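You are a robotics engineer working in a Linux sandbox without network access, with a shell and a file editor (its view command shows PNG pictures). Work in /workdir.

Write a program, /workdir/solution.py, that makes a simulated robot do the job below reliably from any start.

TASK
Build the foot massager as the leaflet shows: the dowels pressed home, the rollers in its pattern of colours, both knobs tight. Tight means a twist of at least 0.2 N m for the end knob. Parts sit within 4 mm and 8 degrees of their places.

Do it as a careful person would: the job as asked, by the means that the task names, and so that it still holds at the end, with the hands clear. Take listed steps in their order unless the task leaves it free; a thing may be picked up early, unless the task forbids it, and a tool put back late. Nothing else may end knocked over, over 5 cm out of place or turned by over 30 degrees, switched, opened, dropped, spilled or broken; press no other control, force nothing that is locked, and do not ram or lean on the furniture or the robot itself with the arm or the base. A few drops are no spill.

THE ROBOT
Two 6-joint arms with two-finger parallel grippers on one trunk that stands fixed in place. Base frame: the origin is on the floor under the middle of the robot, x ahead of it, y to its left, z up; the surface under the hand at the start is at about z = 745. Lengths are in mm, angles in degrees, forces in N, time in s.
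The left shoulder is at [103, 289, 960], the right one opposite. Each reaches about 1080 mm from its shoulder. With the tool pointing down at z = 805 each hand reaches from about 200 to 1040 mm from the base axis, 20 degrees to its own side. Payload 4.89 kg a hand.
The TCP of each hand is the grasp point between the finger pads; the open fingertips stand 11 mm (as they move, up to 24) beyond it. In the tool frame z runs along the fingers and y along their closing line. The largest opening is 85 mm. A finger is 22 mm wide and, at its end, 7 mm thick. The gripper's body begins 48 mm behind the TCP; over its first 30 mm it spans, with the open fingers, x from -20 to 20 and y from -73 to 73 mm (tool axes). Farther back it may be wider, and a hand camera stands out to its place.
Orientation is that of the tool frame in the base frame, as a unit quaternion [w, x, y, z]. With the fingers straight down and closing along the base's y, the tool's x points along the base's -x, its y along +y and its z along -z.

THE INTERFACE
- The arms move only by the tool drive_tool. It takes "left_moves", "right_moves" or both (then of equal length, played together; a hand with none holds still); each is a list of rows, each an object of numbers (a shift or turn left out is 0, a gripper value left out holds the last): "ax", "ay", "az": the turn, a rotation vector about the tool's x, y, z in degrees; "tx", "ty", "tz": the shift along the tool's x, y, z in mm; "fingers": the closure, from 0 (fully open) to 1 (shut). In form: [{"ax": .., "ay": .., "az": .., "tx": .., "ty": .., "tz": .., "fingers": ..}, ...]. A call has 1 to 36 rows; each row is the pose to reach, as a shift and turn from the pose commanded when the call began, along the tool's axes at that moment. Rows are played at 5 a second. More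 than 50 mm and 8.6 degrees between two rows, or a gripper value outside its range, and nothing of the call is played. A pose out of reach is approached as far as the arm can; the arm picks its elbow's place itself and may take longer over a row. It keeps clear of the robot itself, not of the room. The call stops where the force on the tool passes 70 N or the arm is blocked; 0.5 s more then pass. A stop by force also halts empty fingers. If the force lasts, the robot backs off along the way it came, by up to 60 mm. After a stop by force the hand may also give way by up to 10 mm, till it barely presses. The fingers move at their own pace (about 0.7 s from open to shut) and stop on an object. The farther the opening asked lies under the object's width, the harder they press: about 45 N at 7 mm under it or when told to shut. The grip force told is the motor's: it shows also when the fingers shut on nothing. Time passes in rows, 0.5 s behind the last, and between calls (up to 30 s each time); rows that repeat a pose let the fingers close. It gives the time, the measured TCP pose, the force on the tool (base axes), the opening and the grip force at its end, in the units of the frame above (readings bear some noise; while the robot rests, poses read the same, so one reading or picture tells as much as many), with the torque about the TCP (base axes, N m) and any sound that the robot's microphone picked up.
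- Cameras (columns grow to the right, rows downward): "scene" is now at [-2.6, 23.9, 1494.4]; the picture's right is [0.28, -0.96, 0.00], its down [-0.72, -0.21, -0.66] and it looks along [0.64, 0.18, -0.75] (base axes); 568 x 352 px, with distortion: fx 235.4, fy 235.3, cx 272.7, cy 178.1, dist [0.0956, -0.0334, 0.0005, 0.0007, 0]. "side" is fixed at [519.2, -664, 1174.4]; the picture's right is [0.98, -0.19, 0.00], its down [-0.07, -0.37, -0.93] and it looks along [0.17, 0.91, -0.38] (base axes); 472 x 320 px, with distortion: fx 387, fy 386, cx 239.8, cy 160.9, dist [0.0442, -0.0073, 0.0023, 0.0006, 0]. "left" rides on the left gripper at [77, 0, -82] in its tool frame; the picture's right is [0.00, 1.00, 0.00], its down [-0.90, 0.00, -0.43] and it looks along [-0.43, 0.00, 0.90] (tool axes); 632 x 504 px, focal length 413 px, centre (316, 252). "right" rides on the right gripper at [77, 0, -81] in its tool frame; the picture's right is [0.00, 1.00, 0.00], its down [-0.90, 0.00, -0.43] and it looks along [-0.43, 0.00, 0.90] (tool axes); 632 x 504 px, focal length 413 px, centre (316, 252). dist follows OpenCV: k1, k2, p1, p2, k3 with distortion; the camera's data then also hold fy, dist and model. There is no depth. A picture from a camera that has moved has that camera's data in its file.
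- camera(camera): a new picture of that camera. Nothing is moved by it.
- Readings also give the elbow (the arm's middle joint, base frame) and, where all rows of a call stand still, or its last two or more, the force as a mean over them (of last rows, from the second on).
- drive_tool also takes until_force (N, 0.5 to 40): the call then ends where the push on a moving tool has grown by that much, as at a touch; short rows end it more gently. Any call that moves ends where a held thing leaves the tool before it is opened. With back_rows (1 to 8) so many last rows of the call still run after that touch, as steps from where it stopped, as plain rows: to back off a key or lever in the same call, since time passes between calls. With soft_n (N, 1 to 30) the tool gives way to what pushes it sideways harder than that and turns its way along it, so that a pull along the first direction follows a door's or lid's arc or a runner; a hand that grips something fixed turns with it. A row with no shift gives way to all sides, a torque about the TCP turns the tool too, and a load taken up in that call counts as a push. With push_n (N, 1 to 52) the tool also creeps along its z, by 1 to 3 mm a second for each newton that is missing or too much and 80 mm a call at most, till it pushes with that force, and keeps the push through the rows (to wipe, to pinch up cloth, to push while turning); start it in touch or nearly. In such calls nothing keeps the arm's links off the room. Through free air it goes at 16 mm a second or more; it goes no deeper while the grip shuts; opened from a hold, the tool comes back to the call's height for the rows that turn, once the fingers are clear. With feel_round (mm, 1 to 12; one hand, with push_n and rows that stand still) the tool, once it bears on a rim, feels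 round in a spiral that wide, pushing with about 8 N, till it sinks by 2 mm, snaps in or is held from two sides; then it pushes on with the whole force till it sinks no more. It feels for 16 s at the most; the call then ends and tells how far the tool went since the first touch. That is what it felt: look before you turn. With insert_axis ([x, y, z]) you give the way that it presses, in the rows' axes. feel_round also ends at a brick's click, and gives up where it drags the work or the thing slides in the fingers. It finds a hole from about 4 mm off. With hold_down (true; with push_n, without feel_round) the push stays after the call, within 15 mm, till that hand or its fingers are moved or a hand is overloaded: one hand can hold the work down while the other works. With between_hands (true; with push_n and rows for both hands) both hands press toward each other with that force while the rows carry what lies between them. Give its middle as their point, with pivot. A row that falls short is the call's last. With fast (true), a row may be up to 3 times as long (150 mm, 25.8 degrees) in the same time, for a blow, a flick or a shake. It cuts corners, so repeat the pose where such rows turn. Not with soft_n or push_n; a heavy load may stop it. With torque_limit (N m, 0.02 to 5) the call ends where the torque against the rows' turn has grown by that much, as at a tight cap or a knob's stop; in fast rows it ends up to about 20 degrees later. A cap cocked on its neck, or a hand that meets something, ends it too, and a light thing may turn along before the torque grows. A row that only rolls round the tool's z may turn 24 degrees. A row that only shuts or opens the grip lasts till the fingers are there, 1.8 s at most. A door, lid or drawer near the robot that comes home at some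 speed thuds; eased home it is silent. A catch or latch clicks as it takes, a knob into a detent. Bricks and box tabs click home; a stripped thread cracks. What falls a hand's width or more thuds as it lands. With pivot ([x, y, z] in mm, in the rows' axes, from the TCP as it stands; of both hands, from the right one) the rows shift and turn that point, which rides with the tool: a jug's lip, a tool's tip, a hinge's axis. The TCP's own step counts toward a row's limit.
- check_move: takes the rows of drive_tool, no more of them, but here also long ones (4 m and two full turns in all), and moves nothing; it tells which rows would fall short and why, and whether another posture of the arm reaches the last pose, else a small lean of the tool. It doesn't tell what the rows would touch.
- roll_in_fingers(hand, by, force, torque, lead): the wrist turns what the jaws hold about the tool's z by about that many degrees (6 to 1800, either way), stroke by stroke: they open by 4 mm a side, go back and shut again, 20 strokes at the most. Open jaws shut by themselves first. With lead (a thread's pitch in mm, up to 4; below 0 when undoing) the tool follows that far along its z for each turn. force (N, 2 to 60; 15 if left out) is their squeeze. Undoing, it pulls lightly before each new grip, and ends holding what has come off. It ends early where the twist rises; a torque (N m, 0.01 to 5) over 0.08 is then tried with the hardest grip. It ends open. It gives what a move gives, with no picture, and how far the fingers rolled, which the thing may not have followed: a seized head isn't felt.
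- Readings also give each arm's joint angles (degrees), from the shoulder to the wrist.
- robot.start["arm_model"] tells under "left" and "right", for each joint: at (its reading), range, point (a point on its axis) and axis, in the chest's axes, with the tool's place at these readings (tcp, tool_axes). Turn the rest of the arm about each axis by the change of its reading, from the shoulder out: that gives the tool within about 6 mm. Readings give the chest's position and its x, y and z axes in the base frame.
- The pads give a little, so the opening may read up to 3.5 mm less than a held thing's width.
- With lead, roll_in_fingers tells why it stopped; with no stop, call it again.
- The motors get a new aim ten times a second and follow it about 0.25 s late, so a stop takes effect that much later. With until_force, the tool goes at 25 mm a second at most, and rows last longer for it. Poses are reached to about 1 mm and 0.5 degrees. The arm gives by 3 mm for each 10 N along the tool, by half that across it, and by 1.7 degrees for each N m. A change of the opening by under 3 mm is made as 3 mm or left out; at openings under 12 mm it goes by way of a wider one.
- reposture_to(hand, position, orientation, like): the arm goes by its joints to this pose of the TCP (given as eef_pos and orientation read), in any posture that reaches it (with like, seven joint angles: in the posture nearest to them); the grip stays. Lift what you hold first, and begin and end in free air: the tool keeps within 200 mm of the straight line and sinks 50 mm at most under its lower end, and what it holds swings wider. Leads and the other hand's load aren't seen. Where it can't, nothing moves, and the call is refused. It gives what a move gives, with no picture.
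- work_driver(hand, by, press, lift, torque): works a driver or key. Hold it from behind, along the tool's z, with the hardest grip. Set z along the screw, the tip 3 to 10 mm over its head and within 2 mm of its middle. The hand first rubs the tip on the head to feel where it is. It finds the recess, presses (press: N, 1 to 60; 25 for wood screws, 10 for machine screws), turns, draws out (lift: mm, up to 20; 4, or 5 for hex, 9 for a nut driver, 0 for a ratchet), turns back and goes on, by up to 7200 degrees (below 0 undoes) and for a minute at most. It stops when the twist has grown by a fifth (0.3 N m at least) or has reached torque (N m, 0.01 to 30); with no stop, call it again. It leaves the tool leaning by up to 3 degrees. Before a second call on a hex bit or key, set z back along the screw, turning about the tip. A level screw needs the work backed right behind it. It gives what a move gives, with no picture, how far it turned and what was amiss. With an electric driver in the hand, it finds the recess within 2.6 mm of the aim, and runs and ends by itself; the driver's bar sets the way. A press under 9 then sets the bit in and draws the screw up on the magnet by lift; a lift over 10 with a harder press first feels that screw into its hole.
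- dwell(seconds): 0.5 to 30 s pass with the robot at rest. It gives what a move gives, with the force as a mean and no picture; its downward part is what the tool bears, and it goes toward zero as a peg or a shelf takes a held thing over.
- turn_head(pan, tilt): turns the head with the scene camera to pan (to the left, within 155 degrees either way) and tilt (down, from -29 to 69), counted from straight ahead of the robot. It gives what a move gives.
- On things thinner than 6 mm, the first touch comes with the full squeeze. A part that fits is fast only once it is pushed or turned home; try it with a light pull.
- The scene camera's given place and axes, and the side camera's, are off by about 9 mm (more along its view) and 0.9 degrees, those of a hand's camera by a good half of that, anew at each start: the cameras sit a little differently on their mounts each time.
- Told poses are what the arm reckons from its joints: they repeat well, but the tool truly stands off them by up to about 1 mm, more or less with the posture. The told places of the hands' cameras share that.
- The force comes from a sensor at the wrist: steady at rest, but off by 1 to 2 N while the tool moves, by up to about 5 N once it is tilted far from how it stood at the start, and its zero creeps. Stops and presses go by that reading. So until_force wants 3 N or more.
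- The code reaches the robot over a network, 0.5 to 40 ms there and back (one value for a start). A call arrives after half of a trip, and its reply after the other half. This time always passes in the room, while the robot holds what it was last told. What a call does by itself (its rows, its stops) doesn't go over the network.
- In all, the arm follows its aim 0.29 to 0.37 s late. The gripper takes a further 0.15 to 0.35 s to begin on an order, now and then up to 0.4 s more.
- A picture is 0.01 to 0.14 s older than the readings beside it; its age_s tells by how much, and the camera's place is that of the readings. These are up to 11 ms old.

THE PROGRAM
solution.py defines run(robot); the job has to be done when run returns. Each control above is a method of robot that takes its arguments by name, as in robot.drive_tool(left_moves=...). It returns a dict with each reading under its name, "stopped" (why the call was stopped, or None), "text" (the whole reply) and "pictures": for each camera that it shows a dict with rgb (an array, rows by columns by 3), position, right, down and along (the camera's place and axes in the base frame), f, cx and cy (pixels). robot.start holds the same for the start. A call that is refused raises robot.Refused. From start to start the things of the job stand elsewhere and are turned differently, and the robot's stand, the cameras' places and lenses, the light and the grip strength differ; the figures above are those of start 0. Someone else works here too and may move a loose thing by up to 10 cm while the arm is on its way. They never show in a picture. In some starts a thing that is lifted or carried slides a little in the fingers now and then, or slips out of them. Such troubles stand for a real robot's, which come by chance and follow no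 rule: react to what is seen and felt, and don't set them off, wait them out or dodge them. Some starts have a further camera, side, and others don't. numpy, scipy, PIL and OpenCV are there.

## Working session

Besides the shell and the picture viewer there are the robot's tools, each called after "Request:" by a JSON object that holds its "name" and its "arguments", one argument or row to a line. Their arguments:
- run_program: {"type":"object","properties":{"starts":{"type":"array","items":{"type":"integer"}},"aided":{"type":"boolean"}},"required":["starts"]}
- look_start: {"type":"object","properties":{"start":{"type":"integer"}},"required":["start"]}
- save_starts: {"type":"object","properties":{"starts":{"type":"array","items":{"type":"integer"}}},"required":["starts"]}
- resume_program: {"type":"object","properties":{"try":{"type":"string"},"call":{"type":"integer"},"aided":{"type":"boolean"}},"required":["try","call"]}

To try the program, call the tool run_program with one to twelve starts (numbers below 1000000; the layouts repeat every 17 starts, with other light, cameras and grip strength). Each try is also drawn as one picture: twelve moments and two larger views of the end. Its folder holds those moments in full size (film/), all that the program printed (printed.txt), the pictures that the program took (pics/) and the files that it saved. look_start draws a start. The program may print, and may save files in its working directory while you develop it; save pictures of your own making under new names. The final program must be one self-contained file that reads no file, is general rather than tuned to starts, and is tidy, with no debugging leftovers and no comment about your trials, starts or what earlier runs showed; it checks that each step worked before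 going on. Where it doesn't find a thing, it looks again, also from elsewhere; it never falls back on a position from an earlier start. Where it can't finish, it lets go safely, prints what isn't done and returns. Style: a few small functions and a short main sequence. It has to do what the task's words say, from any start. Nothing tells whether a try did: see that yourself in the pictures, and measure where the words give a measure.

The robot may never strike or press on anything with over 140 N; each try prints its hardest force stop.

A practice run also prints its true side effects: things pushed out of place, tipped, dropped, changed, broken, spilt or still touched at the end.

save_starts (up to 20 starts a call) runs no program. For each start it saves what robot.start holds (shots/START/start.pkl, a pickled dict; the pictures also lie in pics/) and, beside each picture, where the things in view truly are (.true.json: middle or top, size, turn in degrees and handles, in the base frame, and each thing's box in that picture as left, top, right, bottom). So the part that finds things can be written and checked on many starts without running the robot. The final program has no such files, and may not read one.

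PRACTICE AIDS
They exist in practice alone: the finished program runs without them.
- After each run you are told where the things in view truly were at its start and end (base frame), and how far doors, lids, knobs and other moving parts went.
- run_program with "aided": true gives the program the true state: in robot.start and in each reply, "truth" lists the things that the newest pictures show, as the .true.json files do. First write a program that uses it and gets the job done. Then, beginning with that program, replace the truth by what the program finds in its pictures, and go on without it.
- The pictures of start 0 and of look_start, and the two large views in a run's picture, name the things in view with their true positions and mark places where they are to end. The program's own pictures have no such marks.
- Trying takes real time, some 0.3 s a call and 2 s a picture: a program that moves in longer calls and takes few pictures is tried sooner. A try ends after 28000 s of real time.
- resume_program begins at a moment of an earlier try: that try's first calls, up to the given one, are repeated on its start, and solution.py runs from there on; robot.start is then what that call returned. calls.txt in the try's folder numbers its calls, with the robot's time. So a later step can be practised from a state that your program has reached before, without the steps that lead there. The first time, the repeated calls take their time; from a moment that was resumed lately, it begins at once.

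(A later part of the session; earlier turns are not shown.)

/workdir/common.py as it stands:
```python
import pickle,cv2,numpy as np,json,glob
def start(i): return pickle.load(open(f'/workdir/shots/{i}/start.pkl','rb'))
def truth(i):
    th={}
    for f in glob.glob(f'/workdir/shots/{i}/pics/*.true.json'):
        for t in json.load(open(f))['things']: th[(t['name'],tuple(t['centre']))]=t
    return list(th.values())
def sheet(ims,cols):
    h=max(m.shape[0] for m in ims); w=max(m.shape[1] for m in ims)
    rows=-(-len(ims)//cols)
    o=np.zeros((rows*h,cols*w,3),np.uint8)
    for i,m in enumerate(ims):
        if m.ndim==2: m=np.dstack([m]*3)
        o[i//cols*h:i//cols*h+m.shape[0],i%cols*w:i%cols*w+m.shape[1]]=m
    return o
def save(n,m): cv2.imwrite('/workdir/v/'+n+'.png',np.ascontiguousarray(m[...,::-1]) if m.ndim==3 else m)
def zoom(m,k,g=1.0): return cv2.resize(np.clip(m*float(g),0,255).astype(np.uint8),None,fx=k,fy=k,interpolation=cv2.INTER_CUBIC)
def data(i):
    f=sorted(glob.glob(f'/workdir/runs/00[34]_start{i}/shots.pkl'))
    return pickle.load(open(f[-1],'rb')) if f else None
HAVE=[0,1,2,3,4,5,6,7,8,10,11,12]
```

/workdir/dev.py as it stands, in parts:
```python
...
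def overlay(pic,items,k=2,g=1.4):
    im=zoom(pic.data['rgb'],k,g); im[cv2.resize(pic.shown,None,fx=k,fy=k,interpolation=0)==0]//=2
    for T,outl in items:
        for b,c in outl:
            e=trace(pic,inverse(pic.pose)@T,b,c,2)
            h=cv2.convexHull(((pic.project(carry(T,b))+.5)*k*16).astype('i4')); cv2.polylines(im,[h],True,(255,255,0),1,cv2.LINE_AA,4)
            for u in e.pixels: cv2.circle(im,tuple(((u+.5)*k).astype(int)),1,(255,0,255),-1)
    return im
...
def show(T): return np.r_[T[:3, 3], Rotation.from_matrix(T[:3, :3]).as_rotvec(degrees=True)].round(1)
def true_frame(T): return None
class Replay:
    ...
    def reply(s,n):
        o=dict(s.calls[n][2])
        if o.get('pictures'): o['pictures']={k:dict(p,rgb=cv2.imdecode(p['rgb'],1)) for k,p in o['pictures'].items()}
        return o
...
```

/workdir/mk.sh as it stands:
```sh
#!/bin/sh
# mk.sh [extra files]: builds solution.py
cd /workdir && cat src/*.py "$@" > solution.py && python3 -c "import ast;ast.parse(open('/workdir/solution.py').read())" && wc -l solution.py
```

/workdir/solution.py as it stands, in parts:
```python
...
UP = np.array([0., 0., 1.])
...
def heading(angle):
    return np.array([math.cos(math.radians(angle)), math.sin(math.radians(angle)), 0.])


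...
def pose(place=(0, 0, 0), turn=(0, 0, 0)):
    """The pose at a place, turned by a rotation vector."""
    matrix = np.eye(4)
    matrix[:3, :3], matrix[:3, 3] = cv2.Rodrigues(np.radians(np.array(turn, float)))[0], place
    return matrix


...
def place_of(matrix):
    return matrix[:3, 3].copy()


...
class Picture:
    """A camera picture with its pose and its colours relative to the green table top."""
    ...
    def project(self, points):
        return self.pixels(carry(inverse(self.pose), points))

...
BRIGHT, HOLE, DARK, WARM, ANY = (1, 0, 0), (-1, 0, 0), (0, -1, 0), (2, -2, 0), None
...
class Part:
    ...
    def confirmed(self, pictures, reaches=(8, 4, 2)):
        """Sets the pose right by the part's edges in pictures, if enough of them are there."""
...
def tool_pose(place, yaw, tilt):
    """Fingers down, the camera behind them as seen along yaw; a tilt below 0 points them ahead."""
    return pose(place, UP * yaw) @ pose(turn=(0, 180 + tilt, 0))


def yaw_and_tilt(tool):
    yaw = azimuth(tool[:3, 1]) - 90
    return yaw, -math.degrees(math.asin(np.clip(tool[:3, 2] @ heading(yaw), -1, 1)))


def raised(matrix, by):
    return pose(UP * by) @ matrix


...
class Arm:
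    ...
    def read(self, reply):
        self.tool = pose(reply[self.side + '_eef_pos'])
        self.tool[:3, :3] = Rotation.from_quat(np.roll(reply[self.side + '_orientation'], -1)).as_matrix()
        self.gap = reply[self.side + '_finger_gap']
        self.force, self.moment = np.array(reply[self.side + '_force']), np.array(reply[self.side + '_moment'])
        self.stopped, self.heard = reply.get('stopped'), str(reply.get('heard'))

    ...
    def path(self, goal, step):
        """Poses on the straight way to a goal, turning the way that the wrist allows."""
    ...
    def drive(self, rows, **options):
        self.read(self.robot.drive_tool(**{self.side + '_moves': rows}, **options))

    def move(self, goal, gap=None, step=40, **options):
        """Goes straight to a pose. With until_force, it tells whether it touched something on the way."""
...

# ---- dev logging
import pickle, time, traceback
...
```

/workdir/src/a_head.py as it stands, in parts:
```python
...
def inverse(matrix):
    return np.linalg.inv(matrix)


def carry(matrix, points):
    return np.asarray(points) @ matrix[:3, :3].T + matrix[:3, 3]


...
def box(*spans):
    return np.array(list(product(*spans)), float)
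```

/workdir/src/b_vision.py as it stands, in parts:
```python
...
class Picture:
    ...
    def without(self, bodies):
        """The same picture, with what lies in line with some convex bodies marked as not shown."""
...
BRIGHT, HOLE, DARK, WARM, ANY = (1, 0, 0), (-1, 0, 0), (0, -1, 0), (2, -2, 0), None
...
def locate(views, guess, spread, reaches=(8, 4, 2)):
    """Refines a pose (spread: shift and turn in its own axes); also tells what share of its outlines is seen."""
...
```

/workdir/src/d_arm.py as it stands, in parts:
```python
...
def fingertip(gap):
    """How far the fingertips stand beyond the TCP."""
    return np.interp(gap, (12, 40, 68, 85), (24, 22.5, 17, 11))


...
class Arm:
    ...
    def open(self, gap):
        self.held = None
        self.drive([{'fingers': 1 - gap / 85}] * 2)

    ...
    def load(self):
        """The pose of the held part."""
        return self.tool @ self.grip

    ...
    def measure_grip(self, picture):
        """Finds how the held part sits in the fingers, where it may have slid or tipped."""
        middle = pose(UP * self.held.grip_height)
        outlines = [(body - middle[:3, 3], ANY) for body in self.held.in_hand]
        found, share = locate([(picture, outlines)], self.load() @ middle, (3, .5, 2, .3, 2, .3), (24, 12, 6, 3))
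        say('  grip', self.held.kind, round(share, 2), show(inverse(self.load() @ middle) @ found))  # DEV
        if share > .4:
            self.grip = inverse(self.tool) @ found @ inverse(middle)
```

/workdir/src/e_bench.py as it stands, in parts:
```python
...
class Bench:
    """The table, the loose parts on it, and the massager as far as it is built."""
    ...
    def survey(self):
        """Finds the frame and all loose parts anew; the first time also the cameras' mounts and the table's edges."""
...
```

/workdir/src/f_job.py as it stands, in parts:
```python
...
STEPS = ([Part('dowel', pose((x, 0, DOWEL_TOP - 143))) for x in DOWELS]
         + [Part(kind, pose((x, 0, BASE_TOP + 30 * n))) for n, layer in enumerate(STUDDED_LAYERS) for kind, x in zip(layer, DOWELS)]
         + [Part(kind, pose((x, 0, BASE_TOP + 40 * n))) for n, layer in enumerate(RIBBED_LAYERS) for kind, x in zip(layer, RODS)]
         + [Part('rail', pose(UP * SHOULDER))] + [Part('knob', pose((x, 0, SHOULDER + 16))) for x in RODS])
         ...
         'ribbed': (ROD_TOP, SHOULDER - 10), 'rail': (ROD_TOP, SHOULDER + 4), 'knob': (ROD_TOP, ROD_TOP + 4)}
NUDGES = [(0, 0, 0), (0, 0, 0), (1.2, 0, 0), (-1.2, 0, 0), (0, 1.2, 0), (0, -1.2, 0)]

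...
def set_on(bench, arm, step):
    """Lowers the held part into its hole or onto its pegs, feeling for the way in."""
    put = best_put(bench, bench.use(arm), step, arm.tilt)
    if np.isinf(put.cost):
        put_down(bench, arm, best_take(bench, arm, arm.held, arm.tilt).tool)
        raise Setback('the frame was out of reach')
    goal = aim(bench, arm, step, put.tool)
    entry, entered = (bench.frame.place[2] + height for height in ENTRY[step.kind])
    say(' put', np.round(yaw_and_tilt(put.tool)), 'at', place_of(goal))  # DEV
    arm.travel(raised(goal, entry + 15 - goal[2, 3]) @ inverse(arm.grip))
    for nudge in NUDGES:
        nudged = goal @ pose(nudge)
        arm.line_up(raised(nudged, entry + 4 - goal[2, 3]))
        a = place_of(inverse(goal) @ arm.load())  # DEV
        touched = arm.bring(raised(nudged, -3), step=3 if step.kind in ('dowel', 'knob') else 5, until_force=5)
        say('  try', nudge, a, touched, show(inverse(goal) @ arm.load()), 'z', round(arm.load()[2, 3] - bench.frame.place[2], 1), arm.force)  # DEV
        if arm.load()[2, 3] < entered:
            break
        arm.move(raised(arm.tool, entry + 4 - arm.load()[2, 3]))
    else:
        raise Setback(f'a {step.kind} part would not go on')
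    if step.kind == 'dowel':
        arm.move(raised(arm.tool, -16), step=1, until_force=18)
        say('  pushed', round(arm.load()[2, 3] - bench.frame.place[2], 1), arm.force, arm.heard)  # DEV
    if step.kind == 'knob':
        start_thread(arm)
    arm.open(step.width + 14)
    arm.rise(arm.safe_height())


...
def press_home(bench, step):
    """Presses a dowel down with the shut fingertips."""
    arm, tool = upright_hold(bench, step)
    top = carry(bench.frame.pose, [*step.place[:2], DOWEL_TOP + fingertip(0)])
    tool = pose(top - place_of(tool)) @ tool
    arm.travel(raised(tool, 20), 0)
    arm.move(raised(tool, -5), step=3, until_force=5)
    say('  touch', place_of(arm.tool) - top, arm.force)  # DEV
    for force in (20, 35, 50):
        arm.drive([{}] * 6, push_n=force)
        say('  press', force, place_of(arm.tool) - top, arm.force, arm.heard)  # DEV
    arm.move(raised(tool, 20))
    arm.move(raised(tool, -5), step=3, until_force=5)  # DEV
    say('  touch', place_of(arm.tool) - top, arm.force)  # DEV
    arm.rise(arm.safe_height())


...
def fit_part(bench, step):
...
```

View /workdir/v/a.png

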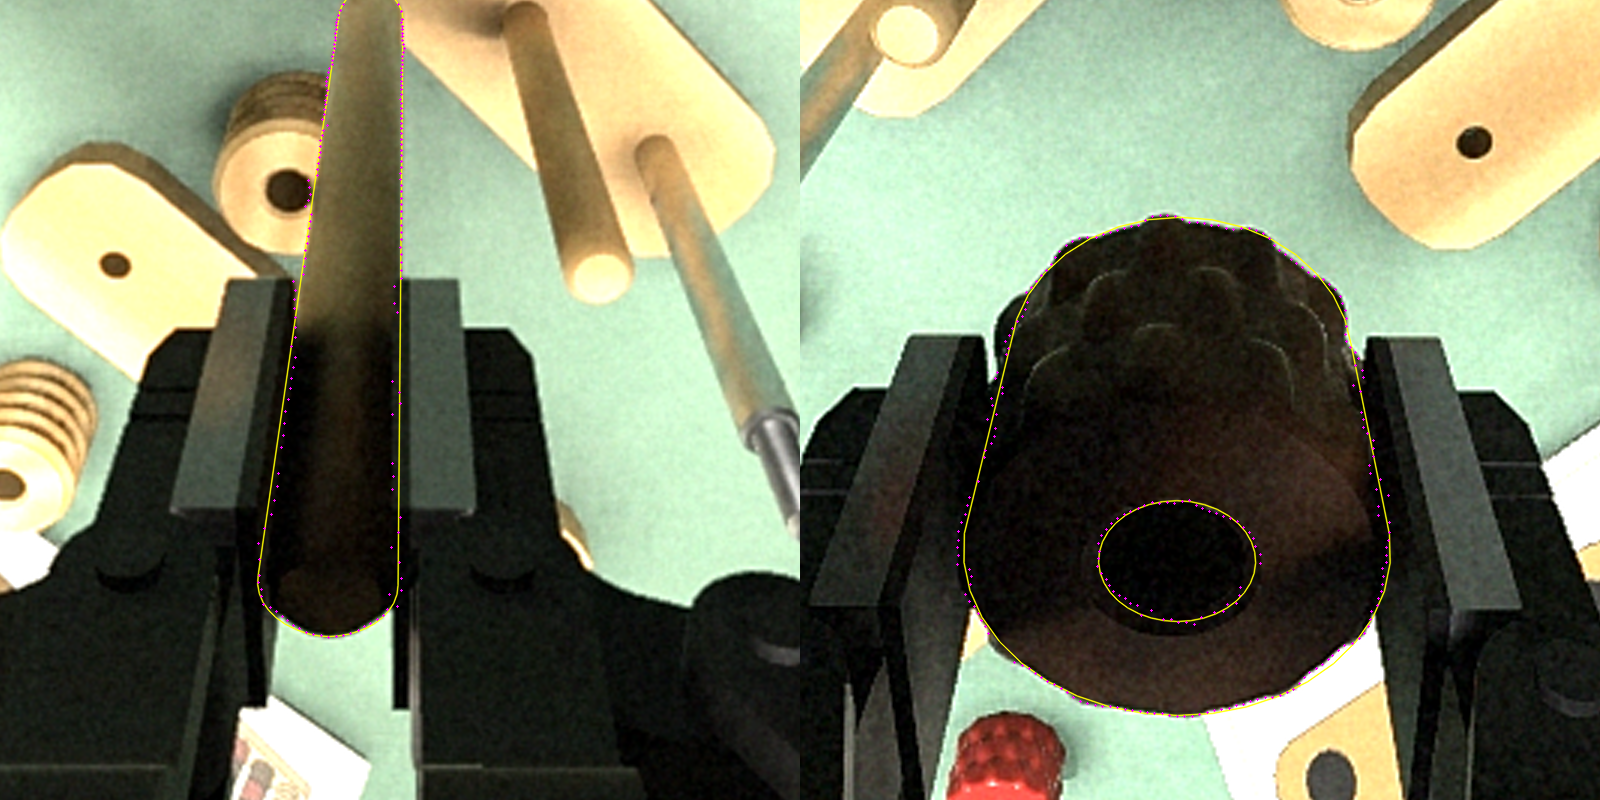

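```bash
cd /workdir && cut -c1-110 runs/006_start0/log.txt | grep -A1 "^over\|^grip" | grep -v "^--" | tail -24; cat > t11.py <<'E'
from dev import *
r=Replay('013_start0'); b=Bench(r); b.survey()
pics=[]
old=Arm.look
def look(s):
    p=old(s); pics.append((s,p,s.gap)); return p
Arm.look=look
say=lambda *a:None
try:
    for st in STEPS: fit_part(b,st); b.fitted.append(st)
except BaseException as e: print(repr(e))
for arm,p,gap in pics:
    q=copy(p); q.shown=np.ones_like(p.shown); tip=fingertip(gap); h=gap/2
    out=[]
    for side in (1,-1):
        body=box((-11,11),(side*h,side*(h+6.5)),(tip,tip-5))
        f,sh=locate([(q.without([carry(p.tool,box((-14,14),(side*(h+8),side*(h+30)),(tip-4,tip-40)))]),[(box((-11,11),(side*h,side*(h+6.5)),(tip,tip-36)),DARK)])],p.tool,(0,2,2,0,0,0),(12,6,3))
        out.append(show(inverse(p.tool)@f)[1:3])
    print(arm.side,gap,out)
E
python3 t11.py
```

```text
grip t 14.9 [812.  -20.1 888.3] F [ 0.  -0.7  0.7] M [-0.05, 0.01, 0.01] gap 11.6 45.1 None []
lift t 16.8 [810.9 -19.1 959.7] F [ 0.4  0.  -0.6] M [-0.02, 0.02, -0.02] gap 11.6 45.1 None []
grip t 63.2 [811.  -75.4 888.3] F [0.5 0.2 0.7] M [0.08, 0.04, 0.01] gap 11.6 44.9 None []
lift t 65.2 [810.9 -75.5 959.5] F [ 0.5 -0.2  0. ] M [0.0, 0.05, -0.01] gap 11.6 44.7 None []
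grip t 110.3 [607.5 498.7 778.8] F [-0.3 -0.1 -0.2] M [0.01, -0.03, 0.0] gap 37.6 44.7 None []
over t 118.5 [680.6 192.1 935.1] F [-0.1  0.  -0.5] M [-0.01, -0.02, -0.02] gap 37.6 44.3 None []
thread err 0 t 122.8 [679.7 191.7 850.8] F [ 0.2 -0.2 -0.4] M [0.03, 0.04, 0.02] gap 37.6 44.0 None []
grip t 135.8 [513.6 243.9 779.1] F [-0.4  0.   0. ] M [-0.01, -0.08, 0.01] gap 38.3 44.6 None []
over t 143.9 [679.8 138.  935.5] F [-0.1  0.  -0.7] M [-0.04, -0.02, -0.01] gap 38.3 44.0 None []
thread err 0 t 145.2 [680.  137.7 929.2] F [0.2 0.2 0.8] M [-0.01, -0.02, -0.02] gap 38.3 44.7 stopped in row 
grip t 157.9 [589.8 336.8 798.5] F [-7.3  3.6 28.4] M [-0.17, 0.42, 0.06] gap 13.9 14.1 stopped in row 6 (left
over t 165.6 [680.  193.2 935.6] F [0.  0.4 0.4] M [-0.09, -0.01, -0.02] gap 0.0 36.4 None []
thread err 1.5 t 170.0 [680.6 193.  850.8] F [-0.5 -0.3  0.5] M [0.04, -0.08, 0.02] gap 0.0 35.5 None []
grip t 183.2 [ 638.6 -114.6  779. ] F [-0.1 -0.4  0.2] M [0.05, -0.02, -0.01] gap 38.9 44.1 None []
over t 191.1 [680.4 140.4 934.8] F [ 0.2  0.1 -0.5] M [-0.02, 0.04, 0.02] gap 38.9 44.5 None []
thread err 2.5 t 192.4 [680.4 140.3 928.8] F [-0.2 -0.3  0.4] M [0.04, -0.03, -0.02] gap 38.9 44.2 stopped in 
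grip t 204.8 [554.4  96.  788.9] F [ 0.  -0.3 -0.1] M [0.04, 0.0, -0.01] gap 38.9 44.7 None []
over t 212.8 [679.9 245.7 960.4] F [ 0.1 -0.3 -0.1] M [0.03, 0.01, -0.01] gap 38.9 44.7 None []
thread err 0 t 215.2 [680.3 246.  926. ] F [ 0.  -0.7 -1.3] M [0.09, 0.01, -0.01] gap 38.9 44.5 stopped in row
grip t 227.6 [675.  421.1 788.2] F [ 0.   0.  -0.1] M [0.0, 0.01, 0.0] gap 0.0 32.7 None []
over t 235.8 [680.3  86.7 961.2] F [-0.1  0.3 -0.3] M [-0.04, -0.01, 0.01] gap 0.0 32.4 None []
thread err 2 t 237.9 [680.5  86.1 933.3] F [-0.1 -0.4  1.1] M [0.05, 0.02, 0.0] gap 0.0 32.3 stopped in row 5 
 cost [4. 5.]
 pick dowel [810.25 -21.56 749.  ] right [32. -7.]
  seen 0.85 [0.15 0.57 0.  ] brown
  gap 11.9 [0.  0.1 0.4 0.  0.2 0.2]
  grip dowel 1.0 [ 2.6  0.3 -0.6  0.1  0.8 -0. ]
  frame 0.88 [ 0.5 -0.4 -0.8  0.   0.   0. ] truth None
 put [45. -7.] at [679.78 192.25 751.19]
  try (0, 0, 0) [-0.04 -0.14 12.78] True [-0.   0.   6.2  0.1 -0.  -0.1] z 13.2 [ 0.8  0.5 -1.5]
  pushed 6.0 [-0.1 -0.7 11.6] snap
  frame 0.87 [-0.3  0.2 -0.5  0.   0.   0.1] truth None
  on 0.82 [-0.5  0.4 -2.3 -0.6 -0.3 -0. ] wood
  touch [0.84 0.55 1.18] [-0.3 -0.2  1.4]
  press 20 [1.84 0.45 0.98] [-0.4  0.1 20.7] None
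  press 35 [2.74 0.15 0.78] [-0.5  0.5 34.9] None
  press 50 [ 3.44 -0.15  0.68] [-1.3  1.3 48.8] None
  touch [0.04 0.25 0.78] [ 0.1 -0.7  1.1]
 cost [0. 6.]
 pick dowel [811.95 -75.56 749.  ] right [17. -0.]
  seen 0.88 [-0.37  0.49  0.  ] wood
  gap 11.9 [-0.3  0.  -0.1  0.   0.2 -0.1]
  grip dowel 0.96 [2.2 0.6 0.3 0.1 0.3 0. ]
  frame 0.8 [ 0.4 -0.   0.1  0.   0.  -0. ] truth None
 put [45. -0.] at [679.61 138.34 752.06]
  try (0, 0, 0) [-0.06  0.29 13.13] True [ 0.1  0.7  6.   0.1  0.  -0.1] z 13.0 [-0.1 -0.5 -1.5]
  pushed 8.4 [ 0.4 -0.2 -1.3] None
  frame 0.85 [-0.2 -0.3 -0.9  0.   0.   0. ] truth None
  on 0.76 [ 0.1  0.1 -0.2  0.2  0.2 -0. ] wood
  touch [ 0.41 -0.08  4.28] [ 0.2 -0.2  0.5]
  press 20 [1.41 1.12 3.98] [ 0.3 -0.3 20.7] None
  press 35 [1.81 1.02 0.28] [ 0.4 -0.1 34.9] snap
  press 50 [3.01 1.92 0.08] [ 0.4 -0.1 50.4] None
  touch [-0.19  0.02  0.48] [ 0.4 -0.2  0.7]
 cost [ 0. 30.]
 pick brown [ 637.99 -113.84  745.  ] left [-30.  -0.]
  seen 0.63 [-0.41 -0.4   0.  ] brown
  gap 38.9 [ 0.1 -0.1 -0.3 -0.   0.1  0. ]
  grip brown 0.66 [ 2.9 -1.2 -1.2 -0.1 -0.7  0. ]
  frame 0.82 [-1.   0.9  0.1  0.   0.   0. ] truth None
 put [-45.  -0.] at [678.9  191.17 831.11]
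  try (0, 0, 0) [-0.17  0.28 68.35] True [ 0.4 -0.  62.4 -0.3 -0.3  0. ] z 148.4 [ 0.  -0.4  0.8]
  try (0, 0, 0) [ 0.08  0.27 67.24] True [ 0.7 -0.1 62.2 -0.   0.   0. ] z 148.2 [ 0.  -0.6  0.4]
  try (1.2, 0, 0) [ 1.57 -0.12 67.47] True [ 1.3  0.3 62.1 -0.3 -0.3  0. ] z 148.1 [-0.1 -0.6  1. ]
  try (-1.2, 0, 0) [-1.41 -0.08 67.94] True [-1.   0.2 62.1 -0.1  0.1  0. ] z 148.1 [-0.1 -0.8  0.9]
  try (0, 1.2, 0) [-0.06  1.48 68.07] True [ 0.   1.9 62.1  0.5 -0.1 -0.5] z 148.1 [-0.1  0.   1.3]
  try (0, -1.2, 0) [-0.28 -1.14 67.66] True [ 0.6 -1.4 62.1 -0.5 -0.   0.3] z 148.1 [-0.1 -0.4  0.8]
Setback('a brown part would not go on')
right 28.4 [array([ 0.4, -0.3]), array([ 0.2, -0.3])]
right 11.9 [array([-1.3, -0.6]), array([ 2.7, -0.7])]
right 26.4 [array([ 0.6, -0.8]), array([ 0.5, -0.5])]
right 26.4 [array([-0.1, -2.3]), array([-0.1, -0.1])]
right 11.9 [array([-0.8, -0.9]), array([ 1.6, -0.9])]
right 26.4 [array([ 0.2, -0.6]), array([ 0.2, -0.3])]
left 55.1 [array([-0.9, -0.2]), array([-1.5, -0.2])]
left 38.9 [array([-2.3, -1.3]), array([-0.9, -1.2])]
```

```bash
cd /workdir && cat > exp7.py <<'E'
def run(robot):
    st=dict(robot.start); st.setdefault('arm_model',{'left':{'point':[[103,289,0]]}}); robot.start=st
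    a=Arm(robot,'left'); home=a.tool.copy(); yaw,_=yaw_and_tilt(home); home=tool_pose([677.6,193.9,934],yaw,0)
    def probe(dx,dy,f):
        g=pose(dx*heading(yaw)+dy*heading(yaw+90))@home
        a.move(g); a.move(g)
        e0=pose(turn=-UP*yaw)[:3,:3]@(carry(a.tool,(0,0,32))-carry(home,(0,0,32)))
        t=a.move(raised(g,-16),step=2,until_force=f)
        e=pose(turn=-UP*yaw)[:3,:3]@(carry(a.tool,(0,0,32))-carry(home,(0,0,32)))
        say(dx,dy,e0[:2],e,t); a.move(raised(a.tool,934-a.tool[2,3])); return e
    ok=[]
    for dx in np.arange(-.5,5.1,.5):
        e=probe(dx,0,6)
        if e[2]<-12: ok.append(e[0])
    c=np.mean(ok) if ok else 2
    for dy in np.arange(-2.5,2.6,.5): probe(round(c,1),dy,6)
    for dx in (c-2.5,c-2,c-1.5,c+1.5,c+2,c+2.5):
        e=probe(round(dx,1),0,15)
    for dx in (c-2,c+2):
        g=pose(dx*heading(yaw))@home; a.move(g); a.move(raised(g,-16),step=2,until_force=5)
        a.drive([{}]*5,push_n=15); say('push',dx,a.force,a.moment,place_of(a.tool)); a.move(raised(a.tool,934-a.tool[2,3]))
    for dx,dy in ((c-2.5,0),(c,2.5),(c+1.5,-1.5)):
        g=pose(dx*heading(yaw)+dy*heading(yaw+90))@home; a.move(g); a.move(raised(g,-16),step=2,until_force=5)
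        o=robot.drive_tool(left_moves=[{}]*3,push_n=8,feel_round=4); a.read(o); say('feel',o['t'],dx,dy,place_of(a.tool),o['stopped'],{k:v for k,v in o.items() if 'went' in k}); a.move(raised(a.tool,934-a.tool[2,3]))
E
cat src/[a-e]*.py exp7.py devlog.py > solution.py
```

```text
(no output)
```

Request:
{"name": "resume_program", "arguments": {
  "try": "runs/013_start0",
  "call": 112
}}

```text
start 0: the program ran to its end; ended at 437 s after 138 calls; force stops 0; side effects: fm roller8 is still touched; picture: runs/014_start0/film.png
truly, at the start (base frame, mm): massager frame middle [680.0, 165.0, 827.0], turned -90.0 degrees; ribbed roller middle [554.0, 96.0, 765.0], turned -57.0 degrees; ribbed roller middle [883.0, 184.0, 765.0], turned -158.0 degrees; ribbed roller middle [618.0, -5.0, 765.0], turned -3.0 degrees; brown studded roller middle [608.0, 498.0, 760.0], turned -134.0 degrees; red studded roller middle [513.0, 244.0, 760.0], turned 142.0 degrees; brown studded roller middle [592.0, -176.0, 760.0], turned 179.0 degrees; red studded roller middle [895.0, -115.0, 760.0], turned 80.0 degrees; red studded roller middle [588.0, 334.0, 760.0], turned 95.0 degrees; brown studded roller middle [639.0, -114.0, 760.0], turned 4.0 degrees; red studded roller middle [552.0, -93.0, 760.0], turned -72.0 degrees; brown studded roller middle [788.0, 448.0, 760.0], turned -118.0 degrees; ribbed roller middle [675.0, 421.0, 765.0], turned -11.0 degrees; ribbed roller middle [705.0, -34.0, 765.0], turned -117.0 degrees; ribbed roller middle [751.0, 176.0, 765.0], turned -105.0 degrees; side rail middle [815.0, 245.0, 753.0], turned -90.0 degrees
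truly, at the end (base frame, mm): massager frame middle [680.0, 165.0, 827.0], turned -90.0 degrees; ribbed roller middle [554.0, 96.0, 765.0], turned -57.0 degrees; ribbed roller middle [883.0, 184.0, 765.0], turned -158.0 degrees; ribbed roller middle [618.0, -5.0, 765.0], turned -3.0 degrees; brown studded roller middle [608.0, 498.0, 760.0], turned -134.0 degrees; red studded roller middle [513.0, 244.0, 760.0], turned 142.0 degrees; brown studded roller middle [592.0, -176.0, 760.0], turned 179.0 degrees; red studded roller middle [895.0, -115.0, 760.0], turned 80.0 degrees; red studded roller middle [588.0, 334.0, 760.0], turned 95.0 degrees; brown studded roller middle [682.0, 187.0, 918.0], turned -1.0 degrees; red studded roller middle [552.0, -93.0, 760.0], turned -72.0 degrees; brown studded roller middle [788.0, 448.0, 760.0], turned -118.0 degrees; ribbed roller middle [675.0, 421.0, 765.0], turned -11.0 degrees; ribbed roller middle [705.0, -34.0, 765.0], turned -117.0 degrees; ribbed roller middle [751.0, 176.0, 765.0], turned -105.0 degrees; side rail middle [815.0, 245.0, 753.0], turned -90.0 degrees
```

```bash
cd /workdir && cat runs/014_start0/log.txt | cut -c1-260
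```

```text
-0.5 0 [-0.32  0.71] [-0.35  0.67 -6.4 ] True
0.0 0 [0.11 0.45] [ 0.81  0.14 -6.7 ] True
0.5 0 [0.52 0.31] [ 1.27  0.53 -6.4 ] True
1.0 0 [ 0.6  -0.21] [ 1.66  0.57 -6.5 ] True
1.5 0 [ 2.15 -0.17] [  1.2    0.46 -15.6 ] False
2.0 0 [2.44 0.14] [  1.59  -0.15 -16.3 ] False
2.5 0 [ 2.44 -0.02] [  2.58   0.41 -15.3 ] False
3.0 0 [3.34 0.4 ] [  2.63  -0.59 -16.1 ] False
3.5 0 [3.26 0.32] [  3.41  -0.38 -15.7 ] False
4.0 0 [4.4  0.32] [  3.76  -0.03 -15.6 ] False
4.5 0 [4.25 0.32] [  4.56   0.48 -15.8 ] False
5.0 0 [ 4.82 -0.1 ] [  5.1    0.18 -16.1 ] False
3.1 -2.5 [ 3.44 -2.18] [  2.32  -2.77 -15.8 ] False
3.1 -2.0 [ 2.41 -1.94] [  3.83  -1.37 -16.2 ] False
3.1 -1.5 [ 2.41 -1.94] [  2.48  -1.44 -15.7 ] False
3.1 -1.0 [ 2.7 -0.1] [  3.18  -1.22 -15.7 ] False
3.1 -0.5 [2.59 0.32] [  3.46  -0.93 -15.5 ] False
3.1 0.0 [3.09 0.23] [  3.12  -0.25 -15.9 ] False
3.1 0.5 [3.38 0.68] [  3.16  -0.12 -15.9 ] False
3.1 1.0 [3.1  1.67] [  3.01   1.26 -15.8 ] False
3.1 1.5 [2.89 1.06] [  3.74   2.04 -15.6 ] False
3.1 2.0 [2.51 1.61] [  2.84   2.11 -16.2 ] False
3.1 2.5 [3.52 2.78] [  2.85   2.31 -15.8 ] False
0.6 0 [ 0.46 -0.12] [  0.52   0.26 -16.  ] False
1.1 0 [1.11 0.23] [  0.76   0.16 -16.4 ] False
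1.6 0 [ 1.92 -0.22] [  1.75  -0.12 -15.3 ] False
4.6 0 [4.18 0.2 ] [  4.79  -0.34 -15.8 ] False
5.1 0 [ 5.23 -0.56] [  4.92   0.42 -15.7 ] False
5.6 0 [ 5.74 -0.16] [  5.74   0.19 -16.3 ] False
push 1.1037765114175917 [-0.2 -0.1  6.6] [ 0.05  0.01 -0.02] [678.4 193.2 918.9]
push 5.103776511417592 [-0.1 -0.6 13.2] [0.02 0.   0.01] [682.7 190.3 928.5]
feel 391.6 0.6037765114175917 0 [678.7 193.3 918.2] None {'the left tool went since the first touch': [0.6, -0.1, -0.8]}
feel 413.7 3.1037765114175917 2.5 [683.  193.5 916.8] None {'the left tool went since the first touch': [0.8, -0.1, -1.6]}
feel 435.3 4.603776511417592 -1.5 [680.6 188.3 926.3] None {'the left tool went since the first touch': [-0.3, -0.9, -0.2]}
```

```bash
cd /workdir && python3 - <<'E'
s=open('src/d_arm.py').read()
s=s.replace('''        if share > .4:
            self.grip = inverse(self.tool) @ found @ inverse(middle)
''','''        if self.held.kind != 'dowel': found = self.load() @ middle @ pose((0, show(inverse(self.load() @ middle) @ found)[1], 0))  # DEV
        if share > .4:
            self.grip = inverse(self.tool) @ found @ inverse(middle)
''')
open('src/d_arm.py','w').write(s)
s=open('src/f_job.py').read()
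s=s.replace("NUDGES = [(0, 0, 0), (0, 0, 0), (1.2, 0, 0), (-1.2, 0, 0), (0, 1.2, 0), (0, -1.2, 0)]","NUDGES = [(0, 0, 0)] + [2 * heading(angle) for angle in (0, 180, 60, 240, 120, 300)]")
s=s.replace("else 5, until_force=5)","else 5, until_force=5 if step.kind in ('dowel', 'knob') else 8)")
s=s.replace('''    for force in (20, 35, 50):
        arm.drive([{}] * 6, push_n=force)
''','''    for force in (50,):
        arm.drive([{}] * 8, push_n=force)
''')
s=s.replace('''    arm.move(raised(tool, 20))
    arm.move(raised(tool, -5), step=3, until_force=5)  # DEV
    say('  touch', place_of(arm.tool) - top, arm.force)  # DEV
''','')
open('src/f_job.py','w').write(s)
E
./mk.sh devlog.py
```

```text
1018 solution.py
```

Request:
{"name": "run_program", "arguments": {
  "starts": [0],
  "aided": true
}}

```text
start 0: the program ran to its end; ended at 653 s after 384 calls; force stops 0; side effects: none; picture: runs/015_start0/film.png
truly, at the start (base frame, mm): massager frame middle [680.0, 165.0, 827.0], turned -90.0 degrees; ribbed roller middle [554.0, 96.0, 765.0], turned -57.0 degrees; ribbed roller middle [883.0, 184.0, 765.0], turned -158.0 degrees; ribbed roller middle [618.0, -5.0, 765.0], turned -3.0 degrees; brown studded roller middle [608.0, 498.0, 760.0], turned -134.0 degrees; red studded roller middle [513.0, 244.0, 760.0], turned 142.0 degrees; brown studded roller middle [592.0, -176.0, 760.0], turned 179.0 degrees; red studded roller middle [895.0, -115.0, 760.0], turned 80.0 degrees; red studded roller middle [588.0, 334.0, 760.0], turned 95.0 degrees; brown studded roller middle [639.0, -114.0, 760.0], turned 4.0 degrees; red studded roller middle [552.0, -93.0, 760.0], turned -72.0 degrees; brown studded roller middle [788.0, 448.0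, 760.0], turned -118.0 degrees; ribbed roller middle [675.0, 421.0, 765.0], turned -11.0 degrees; ribbed roller middle [705.0, -34.0, 765.0], turned -117.0 degrees; ribbed roller middle [751.0, 176.0, 765.0], turned -105.0 degrees; side rail middle [815.0, 245.0, 753.0], turned -90.0 degrees
truly, at the end (base frame, mm): massager frame middle [679.0, 167.0, 827.0], turned -90.0 degrees; ribbed roller middle [679.0, 248.0, 781.0], turned -113.0 degrees; ribbed roller middle [680.0, 248.0, 861.0], turned 140.0 degrees; ribbed roller middle [678.0, 86.0, 781.0], turned -39.0 degrees; brown studded roller middle [679.0, 140.0, 866.0], turned 120.0 degrees; red studded roller middle [679.0, 140.0, 776.0], turned 98.0 degrees; brown studded roller middle [679.0, 140.0, 806.0], turned -177.0 degrees; red studded roller middle [680.0, 195.0, 866.0], turned 110.0 degrees; red studded roller middle [679.0, 194.0, 806.0], turned 52.0 degrees; brown studded roller middle [679.0, 194.0, 776.0], turned -8.0 degrees; red studded roller middle [679.0, 140.0, 836.0], turned -106.0 degrees; brown studded roller middle [680.0, 194.0, 836.0], turned 178.0 degrees; ribbed roller middle [678.0, 86.0, 821.0], turned -83.0 degrees; ribbed roller middle [679.0, 248.0, 821.0], turned -145.0 degrees; ribbed roller middle [677.0, 86.0, 861.0], turned -16.0 degrees; side rail middle [679.0, 168.0, 891.0], turned -90.0 degrees
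CRASH
```

```bash
cd /workdir; grep -v '^    \|^  File\|cost' runs/015_start0/log.txt | cut -c1-200 | tail -n +22
```

```text
  try (0, 0, 0) [-0.22 -0.   12.53] True [ 0.3 -0.1  6.3  0.1 -0.3 -0. ] z 13.3 [ 0.5  0.2 -1.9]
  pushed 6.4 [-0.5 -0.7 13. ] None
   ! 74 125 drive_tool snap 
  frame 0.83 [-0.1 -0.  -1.1  0.   0.  -0. ] truth [-0.3  0.7  0.1]
  on 0.79 [-0.4  0.5 -1.1  0.2  0.3  0. ] wood
  touch [0.97 0.3  1.84] [ 0.1 -0.4  1. ]
  press 50 [3.27 1.5  0.74] [-0.3 -0.9 50. ] None
STEP brown [27.  0. 16.] call 84 t 138.8
 pick brown [ 638.65 -113.15  745.  ] left [-30.  -0.]
  seen 0.67 [-1.07 -1.64  0.  ] brown
  gap 38.9 [-0.1 -0.6 -0.6 -0.1  0.1  0. ]
  grip brown 0.66 [ 2.2 -1.1 -1.  -0.2 -0.8 -0. ]
  frame 0.85 [-1.3  0.9  0.1  0.   0.   0. ] truth [-1.2 -0.6  0.1]
 put [-45.  -0.] at [678.7  191.44 831.12]
  try (0, 0, 0) [-0.13  0.06 68.08] False [-0.   0.4 -3.4  0.4  0.  -0.1] z 82.6 [ 0.1 -0.1 -0.5]
  frame 0.86 [-0.2 -0.1  0.1  0.   0.   0. ] truth [-1.2 -0.7  0.2]
  on 0.75 [-0.2  0.   0.5 -0.3  0.5  0. ] brown
STEP red [-27.   0.  16.] call 103 t 176.2
 pick red [512.61 244.15 745.  ] left [ 0. -0.]
  seen 0.58 [ 0.36 -0.32  0.  ] red
  gap 38.3 [-0.4  0.1  0.4  0.   0.2  0. ]
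  grip red 0.69 [ 2.3 -1.7 -2.5 -0.1 -0.6 -0. ]
  frame 0.83 [-0.3  0.2 -0.6  0.   0.  -0.1] truth [-1.3 -1.1  0. ]
 put [-45.  -0.] at [678.67 136.92 830.4 ]
  try (0, 0, 0) [-0.44 -0.07 68.2 ] False [ 0.4  0.  -2.8  0.3 -0.3 -0. ] z 83.2 [ 0.  -0.4  0.1]
  frame 0.83 [-0.1 -0.1 -1.   0.   0.   0.2] truth [-1.2 -1.2  0.2]
  on 0.8 [-0.3 -0.   1.6 -0.6  0.3 -0. ] red
STEP red [27.  0. 46.] call 122 t 207.6
 pick red [587.36 334.45 745.  ] left [ 0. -0.]
  seen 0.66 [-0.   -0.56  0.  ] red
  gap 38.9 [ 0.2 -0.1  0.4  0.2 -0.1 -0.1]
  grip red 0.65 [ 2.7 -1.2 -2.  -0.1 -0.8  0. ]
  frame 0.87 [ 0.5 -0.   0.3  0.   0.  -0.1] truth [-1.2 -0.6  0.1]
 put [-45.  -0.] at [678.79 191.39 831.28]
  try (0, 0, 0) [-0.02 -0.02 68.23] False [ 0.2  0.9 -3.2  0.5  0.2  0. ] z 82.8 [ 0.   0.1 -0.5]
  frame 0.88 [-0.  -0.1 -0.2  0.   0.   0. ] truth [-1.1 -0.6  0.2]
  on 0.74 [-0.3  1.2  1.   0.2  0.4  0. ] red
STEP brown [-27.   0.  46.] call 139 t 236.8
 pick brown [ 592.45 -174.75  745.  ] left [-44.  -0.]
  seen 0.7 [-0.92 -1.48  0.  ] brown
  gap 37.6 [ 0.1  0.2 -0.3  0.   0.3 -0.2]
  grip brown 0.74 [ 2.5 -1.5 -2.  -0.1 -1.   0. ]
  frame 0.9 [-0.5 -0.2 -0.6  0.   0.  -0.2] truth [-0.9 -1.1 -0. ]
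 put [-45.  -0.] at [679.1  136.89 830.37]
  try (0, 0, 0) [ 0.07 -0.46 67.93] False [ 0.7  1.2 -2.5  0.5 -0.2  0. ] z 83.5 [-0.3  0.1 -0.3]
  frame 0.82 [-0.   0.3 -0.9  0.   0.   0.3] truth [-1.2 -1.1  0.3]
  on 0.77 [ 0.6  0.9  2.   0.3  0.1 -0. ] brown
STEP brown [27.  0. 76.] call 156 t 265.9
 pick brown [787.12 448.36 745.  ] left [16. -0.]
  seen 0.67 [ 0.21 -0.87  0.  ] brown
  gap 37.6 [-0.7  0.5 -0.2  0.4  0.2 -0. ]
  grip brown 0.68 [ 2.4 -1.1 -1.4 -0.1 -1.6 -0. ]
  frame 0.83 [ 0.3 -0.  -0.   0.   0.  -0.1] truth [-1.2 -0.8  0.1]
 put [-45.  -0.] at [678.77 191.21 830.95]
  try (0, 0, 0) [-0.18 -0.25 67.46] False [ 0.2  0.3 -3.1  0.3  0.  -0.2] z 82.9 [ 0.1 -0.3 -0.2]
  frame 0.8 [0.1 0.  0.4 0.  0.  0. ] truth [-1.2 -0.7  0.2]
  on 0.66 [-0.2  0.2  1.9 -0.3 -0.  -0. ] brown
STEP red [-27.   0.  76.] call 173 t 295.2
 pick red [551.7  -92.25 745.  ] left [-30.  -0.]
  seen 0.6 [-1.07 -1.82  0.  ] red
  gap 37.6 [-0.2 -0.5 -0.2 -0.2  0.4  0. ]
  grip red 0.65 [ 3.2 -2.  -1.8 -0.  -0.9 -0. ]
  frame 0.83 [ 0.2  0.2  0.5  0.   0.  -0.1] truth [-1.4 -0.6  0. ]
 put [-60.  -0.] at [678.65 137.44 831.5 ]
  try (0, 0, 0) [ 0.05 -0.41 67.81] False [ 0.3  0.5 -2.6 -0.1  0.1  0.3] z 83.4 [-0.2 -0.1 -0.3]
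  frame 0.87 [-0.9  0.  -1.1  0.   0.   0.1] truth [-1.4 -1.4  0.1]
  on 0.73 [ 0.2  0.6  1.1 -0.2  1.1  0. ] brown
STEP red [ 27.   0. 106.] call 190 t 324.2
 pick red [ 893.94 -113.66  745.  ] right [16. -7.]
  seen 0.61 [-0.15 -0.71  0.  ] red
  gap 38.3 [-0.7 -0.8 -0.1 -0.4  0.  -0.1]
  grip red 0.71 [ 3.7  0.1 -3.1  0.  -1.1 -0. ]
  frame 0.81 [ 2.  -0.9 -1.9  0.   0.   0.1] truth [-0.5  0.6  0.1]
 put [45. -7.] at [679.47 192.63 849.06]
  try (0, 0, 0) [ 0.28  0.1  47.74] True [ 0.1 -0.3  1.8 -0.1 -0.1 -0.3] z 107.8 [ 0.  -0.3  1.1]
  frame 0.87 [ 0.1 -0.  -1.4  0.   0.   0. ] truth [-0.5  0.7  0.1]
  on 0.73 [ 1.3 -0.5 -0.4 -0.2 -0.2  0. ] red
STEP brown [-27.   0. 106.] call 209 t 359.3
 pick brown [607.58 498.4  745.  ] left [ 46. -14.]
  seen 0.65 [ 0.56 -0.74  0.  ] brown
  gap 38.9 [-0.3 -0.3  0.3  0.1 -0.1  0.1]
  grip brown 0.74 [ 3.1 -1.4 -1.  -0.1 -0.6 -0. ]
  frame 0.88 [-1.   0.7  0.6  0.   0.  -0.3] truth [-1.2 -0.2 -0.2]
 put [-60. -14.] at [678.74 137.77 851.61]
  try (0, 0, 0) [ 0.33  0.11 48.29] False [ 0.5  0.6 -0.7  0.1 -0.3  0.2] z 105.3 [-0.6 -1.1  4.2]
  frame 0.83 [-0.   0.3  0.7  0.   0.   0.1] truth [-1.4 -0.3 -0.1]
  on 0.69 [-0.  -0.1  0.5  0.   0.1  0. ] brown
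STEP ribbed [81.  0. 16.] call 230 t 397.5
 pick ribbed [553.66  96.13 745.  ] left [-15.  -0.]
  seen 0.72 [-0.55 -1.39  0.  ] brown
  gap 37.6 [ 0.2 -0.6  0.2 -0.2  0.1 -0. ]
  grip ribbed 0.65 [ 2.5 -1.8 -1.4 -0.1 -0.6  0. ]
  frame 0.78 [-0.1 -0.9 -1.   0.   0.   0.8] truth [-0.6 -0.3  0.7]
 put [-60.  -0.] at [678.42 245.65 829.98]
  try (0, 0, 0) [-0.14  0.06 81.93] False [ 0.   0.3 -3.1  0.3  0.  -0.1] z 82.9 [-0.7  0.  -0.4]
  frame 0.82 [-0.5  0.6 -1.5  0.   0.  -0.5] truth [-1.2 -0.8  0.2]
  on 0.63 [ 0.7  0.7  1.9 -0.6 -0.3 -0. ] brown
STEP ribbed [-81.   0.  16.] call 247 t 426.1
 pick ribbed [617.54  -4.31 745.  ] left [-30.  -0.]
  seen 0.62 [-0.67 -1.37  0.  ] wood
  gap 38.9 [ 0.6  0.3  0.4  0.1 -0.2 -0.1]
  grip ribbed 0.64 [ 2.4 -1.9 -1.5 -0.1 -0.6 -0. ]
  frame 0.79 [-0.3  0.4 -0.1  0.   0.  -0.1] truth [-1.5 -1.2  0. ]
 put [-60.  -0.] at [678.5   82.84 840.91]
  try (0, 0, 0) [ 0.28  0.04 71.6 ] False [-0.2  0.1 -2.8  0.2  0.1 -0.2] z 93.2 [ 0.3 -0.5 -0.4]
  frame 0.87 [-0.1 -0.3  0.2  0.   0.  -0. ] truth [-1.3 -1.3  0. ]
  on 0.63 [ 1.   0.7  4.5  0.7 -0.2  0. ] brown
STEP ribbed [81.  0. 56.] call 264 t 454.5
 pick ribbed [704.94 -33.95 745.  ] left [-30.  -0.]
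  seen 0.6 [-0.72 -1.14  0.  ] wood
  gap 38.9 [ 0.1  0.  -0.5 -0.1  0.1  0.3]
  grip ribbed 0.62 [ 2.6 -1.8 -1.6  0.  -0.6  0. ]
  frame 0.83 [ 0.9 -0.1 -1.2  0.   0.   0.4] truth [-1.2 -0.4  0.4]
 put [-60.  -0.] at [678.18 245.57 829.8 ]
  try (0, 0, 0) [ 0.41  0.33 82.3 ] False [-0.  -0.6 -3.1 -0.5  0.2  0.1] z 82.9 [ 0.3 -0.4 -0.7]
  frame 0.81 [-0.1  0.4 -1.5  0.   0.  -0.3] truth [-1.6 -0.5  0.2]
  on 0.84 [ 1.   1.1 10.  -0.4  0.7  0. ] brown
STEP ribbed [-81.   0.  56.] call 284 t 486.0
 pick ribbed [673.83 421.37 745.  ] left [16. -0.]
  seen 0.68 [ 0.08 -0.24  0.  ] wood
  gap 38.9 [ 0.5  0.2 -0.2  0.2 -0.1  0.3]
  grip ribbed 0.68 [ 2.4 -1.6 -1.9 -0.1 -0.3  0. ]
  frame 0.87 [ 0.3 -0.2 -0.2  0.   0.  -0.3] truth [-1.4 -0.2 -0.1]
 put [-60.  -0.] at [678.45  83.77 840.83]
  try (0, 0, 0) [-0.15 -0.24 72.08] False [ 0.   0.4 -3.2  0.3  0.   0.2] z 92.8 [ 0.2 -1.1 -0.4]
  frame 0.87 [-1.  -0.4 -0.4  0.   0.   0.2] truth [-1.  -1.2  0.1]
  on 0.84 [ 1.5  1.5  7.3 -0.4  0.6  0. ] brown
STEP ribbed [81.  0. 96.] call 301 t 515.6
 pick ribbed [882.39 184.48 745.  ] left [ 0. -0.]
  seen 0.64 [ 0.07 -1.2   0.  ] wood
  gap 38.0 [ 0.1  0.4 -0.   0.1 -0.  -0.1]
  grip ribbed 0.64 [ 2.5 -1.6 -1.1 -0.  -0.3  0. ]
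  frame 0.83 [ 0.8 -0.2 -1.4  0.   0.   0.5] truth [-0.9 -0.4  0.5]
 put [-60.  -0.] at [678.39 245.56 839.64]
  try (0, 0, 0) [ 0.23  0.32 72.36] True [ 0.2  0.1  1.2  0.  -0.1 -0. ] z 97.2 [-0.5 -0.5  0.1]
  frame 0.86 [-0.2  0.3 -1.4  0.   0.  -0.3] truth [-1.1 -0.6  0.2]
  on 0.81 [ 1.4  1.3  8.8  0.3  0.1 -0. ] brown
STEP ribbed [-81.   0.  96.] call 320 t 547.4
 pick ribbed [750.61 176.46 745.  ] left [-150.   -7.]
  seen 0.54 [-1.94 -0.56  0.  ] wood
  gap 37.6 [-0.2  0.1  0.7 -0.  -0.1  0.3]
  grip ribbed 0.62 [ 0.3 -1.6 -1.7  0.1 -0.7  0. ]
  frame 0.74 [ 0.1  0.3 -0.7  0.   0.  -0.2] truth [-1.4 -0.5 -0. ]
 put [-60.  -7.] at [678.55  83.47 840.28]
  try (0, 0, 0) [ 0.09 -0.35 71.92] True [ 1.1  0.4 40.1 -0.1 -0.3  0.1] z 136.1 [-0.2 -1.9 -1.6]
  try [2. 0. 0.] [ 2.42 -0.06 71.52] True [ 1.7 -0.2 39.6 -0.2  0.1 -0.2] z 135.6 [-0.2 -1.1 -1.2]
  try [-2.  0.  0.] [-1.78 -0.24 71.83] True [-0.6 -0.1 40.1  0.3 -0.3 -0.2] z 136.1 [-0.2 -2.5 -1.5]
  try [1.   1.73 0.  ] [ 0.7   1.61 72.53] True [ 0.9  0.9 41.1 -0.   0.   0.2] z 137.1 [-1.  -0.7  0.4]
  try [-1.   -1.73  0.  ] [-0.84 -1.64 72.62] True [-0.5 -1.5  0.7  0.1 -0.1 -0.3] z 96.7 [ 1.4 -1.3  0.1]
  frame 0.92 [ 1.6  1.  -1.   0.   0.  -0.8] truth [-1.4 -0.9 -0.9]
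  on 0.86 [1.4 2.1 5.9 0.6 1.  0. ] brown
STEP rail [  0.   0. 138.] call 352 t 599.4
 pick rail [814.52 245.61 745.  ] left [-90.  -0.]
  seen 0.95 [-1.36 -1.63  0.  ] wood
  gap 54.1 [ 0.3 -0.2 -0.2 -0.2  0.1 -0. ]
  grip rail 0.94 [ 0.2 -2.4  0.5  0.1 -0.2  0.1]
  frame 0.85 [0.5 1.1 0.1 0.  0.  0.2] truth [-2.4 -0.3 -0.7]
 put [-91.  -0.] at [676.58 166.66 883.08]
  try (0, 0, 0) [ 0.29 -0.01 30.03] False [-0.1  0.3  0.   0.   0.   0.2] z 138.0 [-1.4 -0.2  4.5]
  frame 0.87 [-2.9 -0.5 -3.3  0.   0.   0.1] truth [-2.  -3.3 -0.6]
  on 0.76 [ 1.  -0.2  3.2 -0.6 -1.2  0. ] wood
STEP knob [ 81.   0. 154.] call 372 t 629.7
 pick knob [566.65 166.88 745.  ] left [-15.  -0.]
  seen 0.96 [-0.34 -1.22  0.  ] black
  gap 28.4 [ 0.2 -0.5  0.   0.  -0.2 -0.2]
Traceback (most recent call last):
<run_path>.Setback: the frame was out of reach
```

```bash
cd /workdir && cat > grab.py <<'E'
# replays a run with the solution.py it was made with; returns every look with its state
from common import *
import dev,sys,os
def grab(run):
    f=f'/workdir/runs/{run}/looks.pkl'
    if os.path.exists(f): return pickle.load(open(f,'rb'))
    src=open(f'/workdir/runs/{run}/solution.py').read().split('# ---- dev logging')[0]
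    g={'say':lambda *a:None,'show':dev.show,'true_frame':lambda T:None}; exec(src,g)
    r=dev.Replay(run); out=[]; B=[]
    oi=g['Bench'].__init__
    def init(s,*a): B.append(s); oi(s,*a)
    g['Bench'].__init__=init
    ol=g['Arm'].look
    def look(s,*a):
        grip=None if s.grip is None else s.grip.copy(); p=ol(s,*a); b=B[0]
        out.append(dict(n=r.n,side=s.side,mount=s.mount,tool=s.tool,gap=s.gap,held=s.held and s.held.kind,grip=grip,fn=sys._getframe(1).f_code.co_name,
            frame=b.frame and b.frame.pose,fitted=[(q.kind,q.pose) for q in b.fitted],parts=[(q.kind,q.pose) for q in b.parts],truth=r.truth,
            part=(lambda q:q and (q.kind,q.pose))(sys._getframe(1).f_locals.get('part'))))
        return p
    g['Arm'].look=look
    r.t=0
    class R(dev.Replay):
        pass
    try: g['run'](r)
    except BaseException as e: print('replay end',repr(e),r.n,len(r.calls))
    pickle.dump(out,open(f,'wb')); return out
_R={}
def pic(run,L,fingers=False):
    if run not in _R: _R[run]=dev.Replay(run)
    return dev.Picture(_R[run].reply(L['n']-1)['pictures'][L['side']],L['mount'],L['tool'])
E
cat > t12.py <<'E'
from dev import *
from grab import *
run='015_start0'; Ls=grab(run)
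print(len(Ls))
ims=[]
def crop(p,items,c,w=200,k=4,g=1.6):
    im=np.pad(overlay(p,items,k=k,g=g),((w*2,w*2),(w*2,w*2),(0,0))); u=((p.project(c)+.5)*k).astype(int)+2*w
    return im[u[1]-w:u[1]+w,u[0]-w:u[0]+w]
for kind in ('red','ribbed'):
    for L in [L for L in Ls if L['fn']=='pick' and L['part'][0]==kind][1:3]:
        p=pic(run,L); q=Part(*L['part']); q.confirmed([p],(16,8,4,2)); ims.append(crop(p,[(q.pose,q.outlines)],q.place+UP*q.height/2,w=225,k=3))
for kind in ('red','ribbed'):
    for L in [L for L in Ls if L['held']==kind][1:3]:
        p=pic(run,L); q=Part(kind,L['tool']@L['grip']@pose((0,-1.5,0))); ims.append(crop(p,[(q.pose,[(b,ANY) for b in q.in_hand])],q.place+UP*q.height/2,w=225,k=2,g=3))
save('a',sheet(ims,4))
E
python3 t12.py
```

```text
replay end Setback('the frame was out of reach') 384 384
64
```

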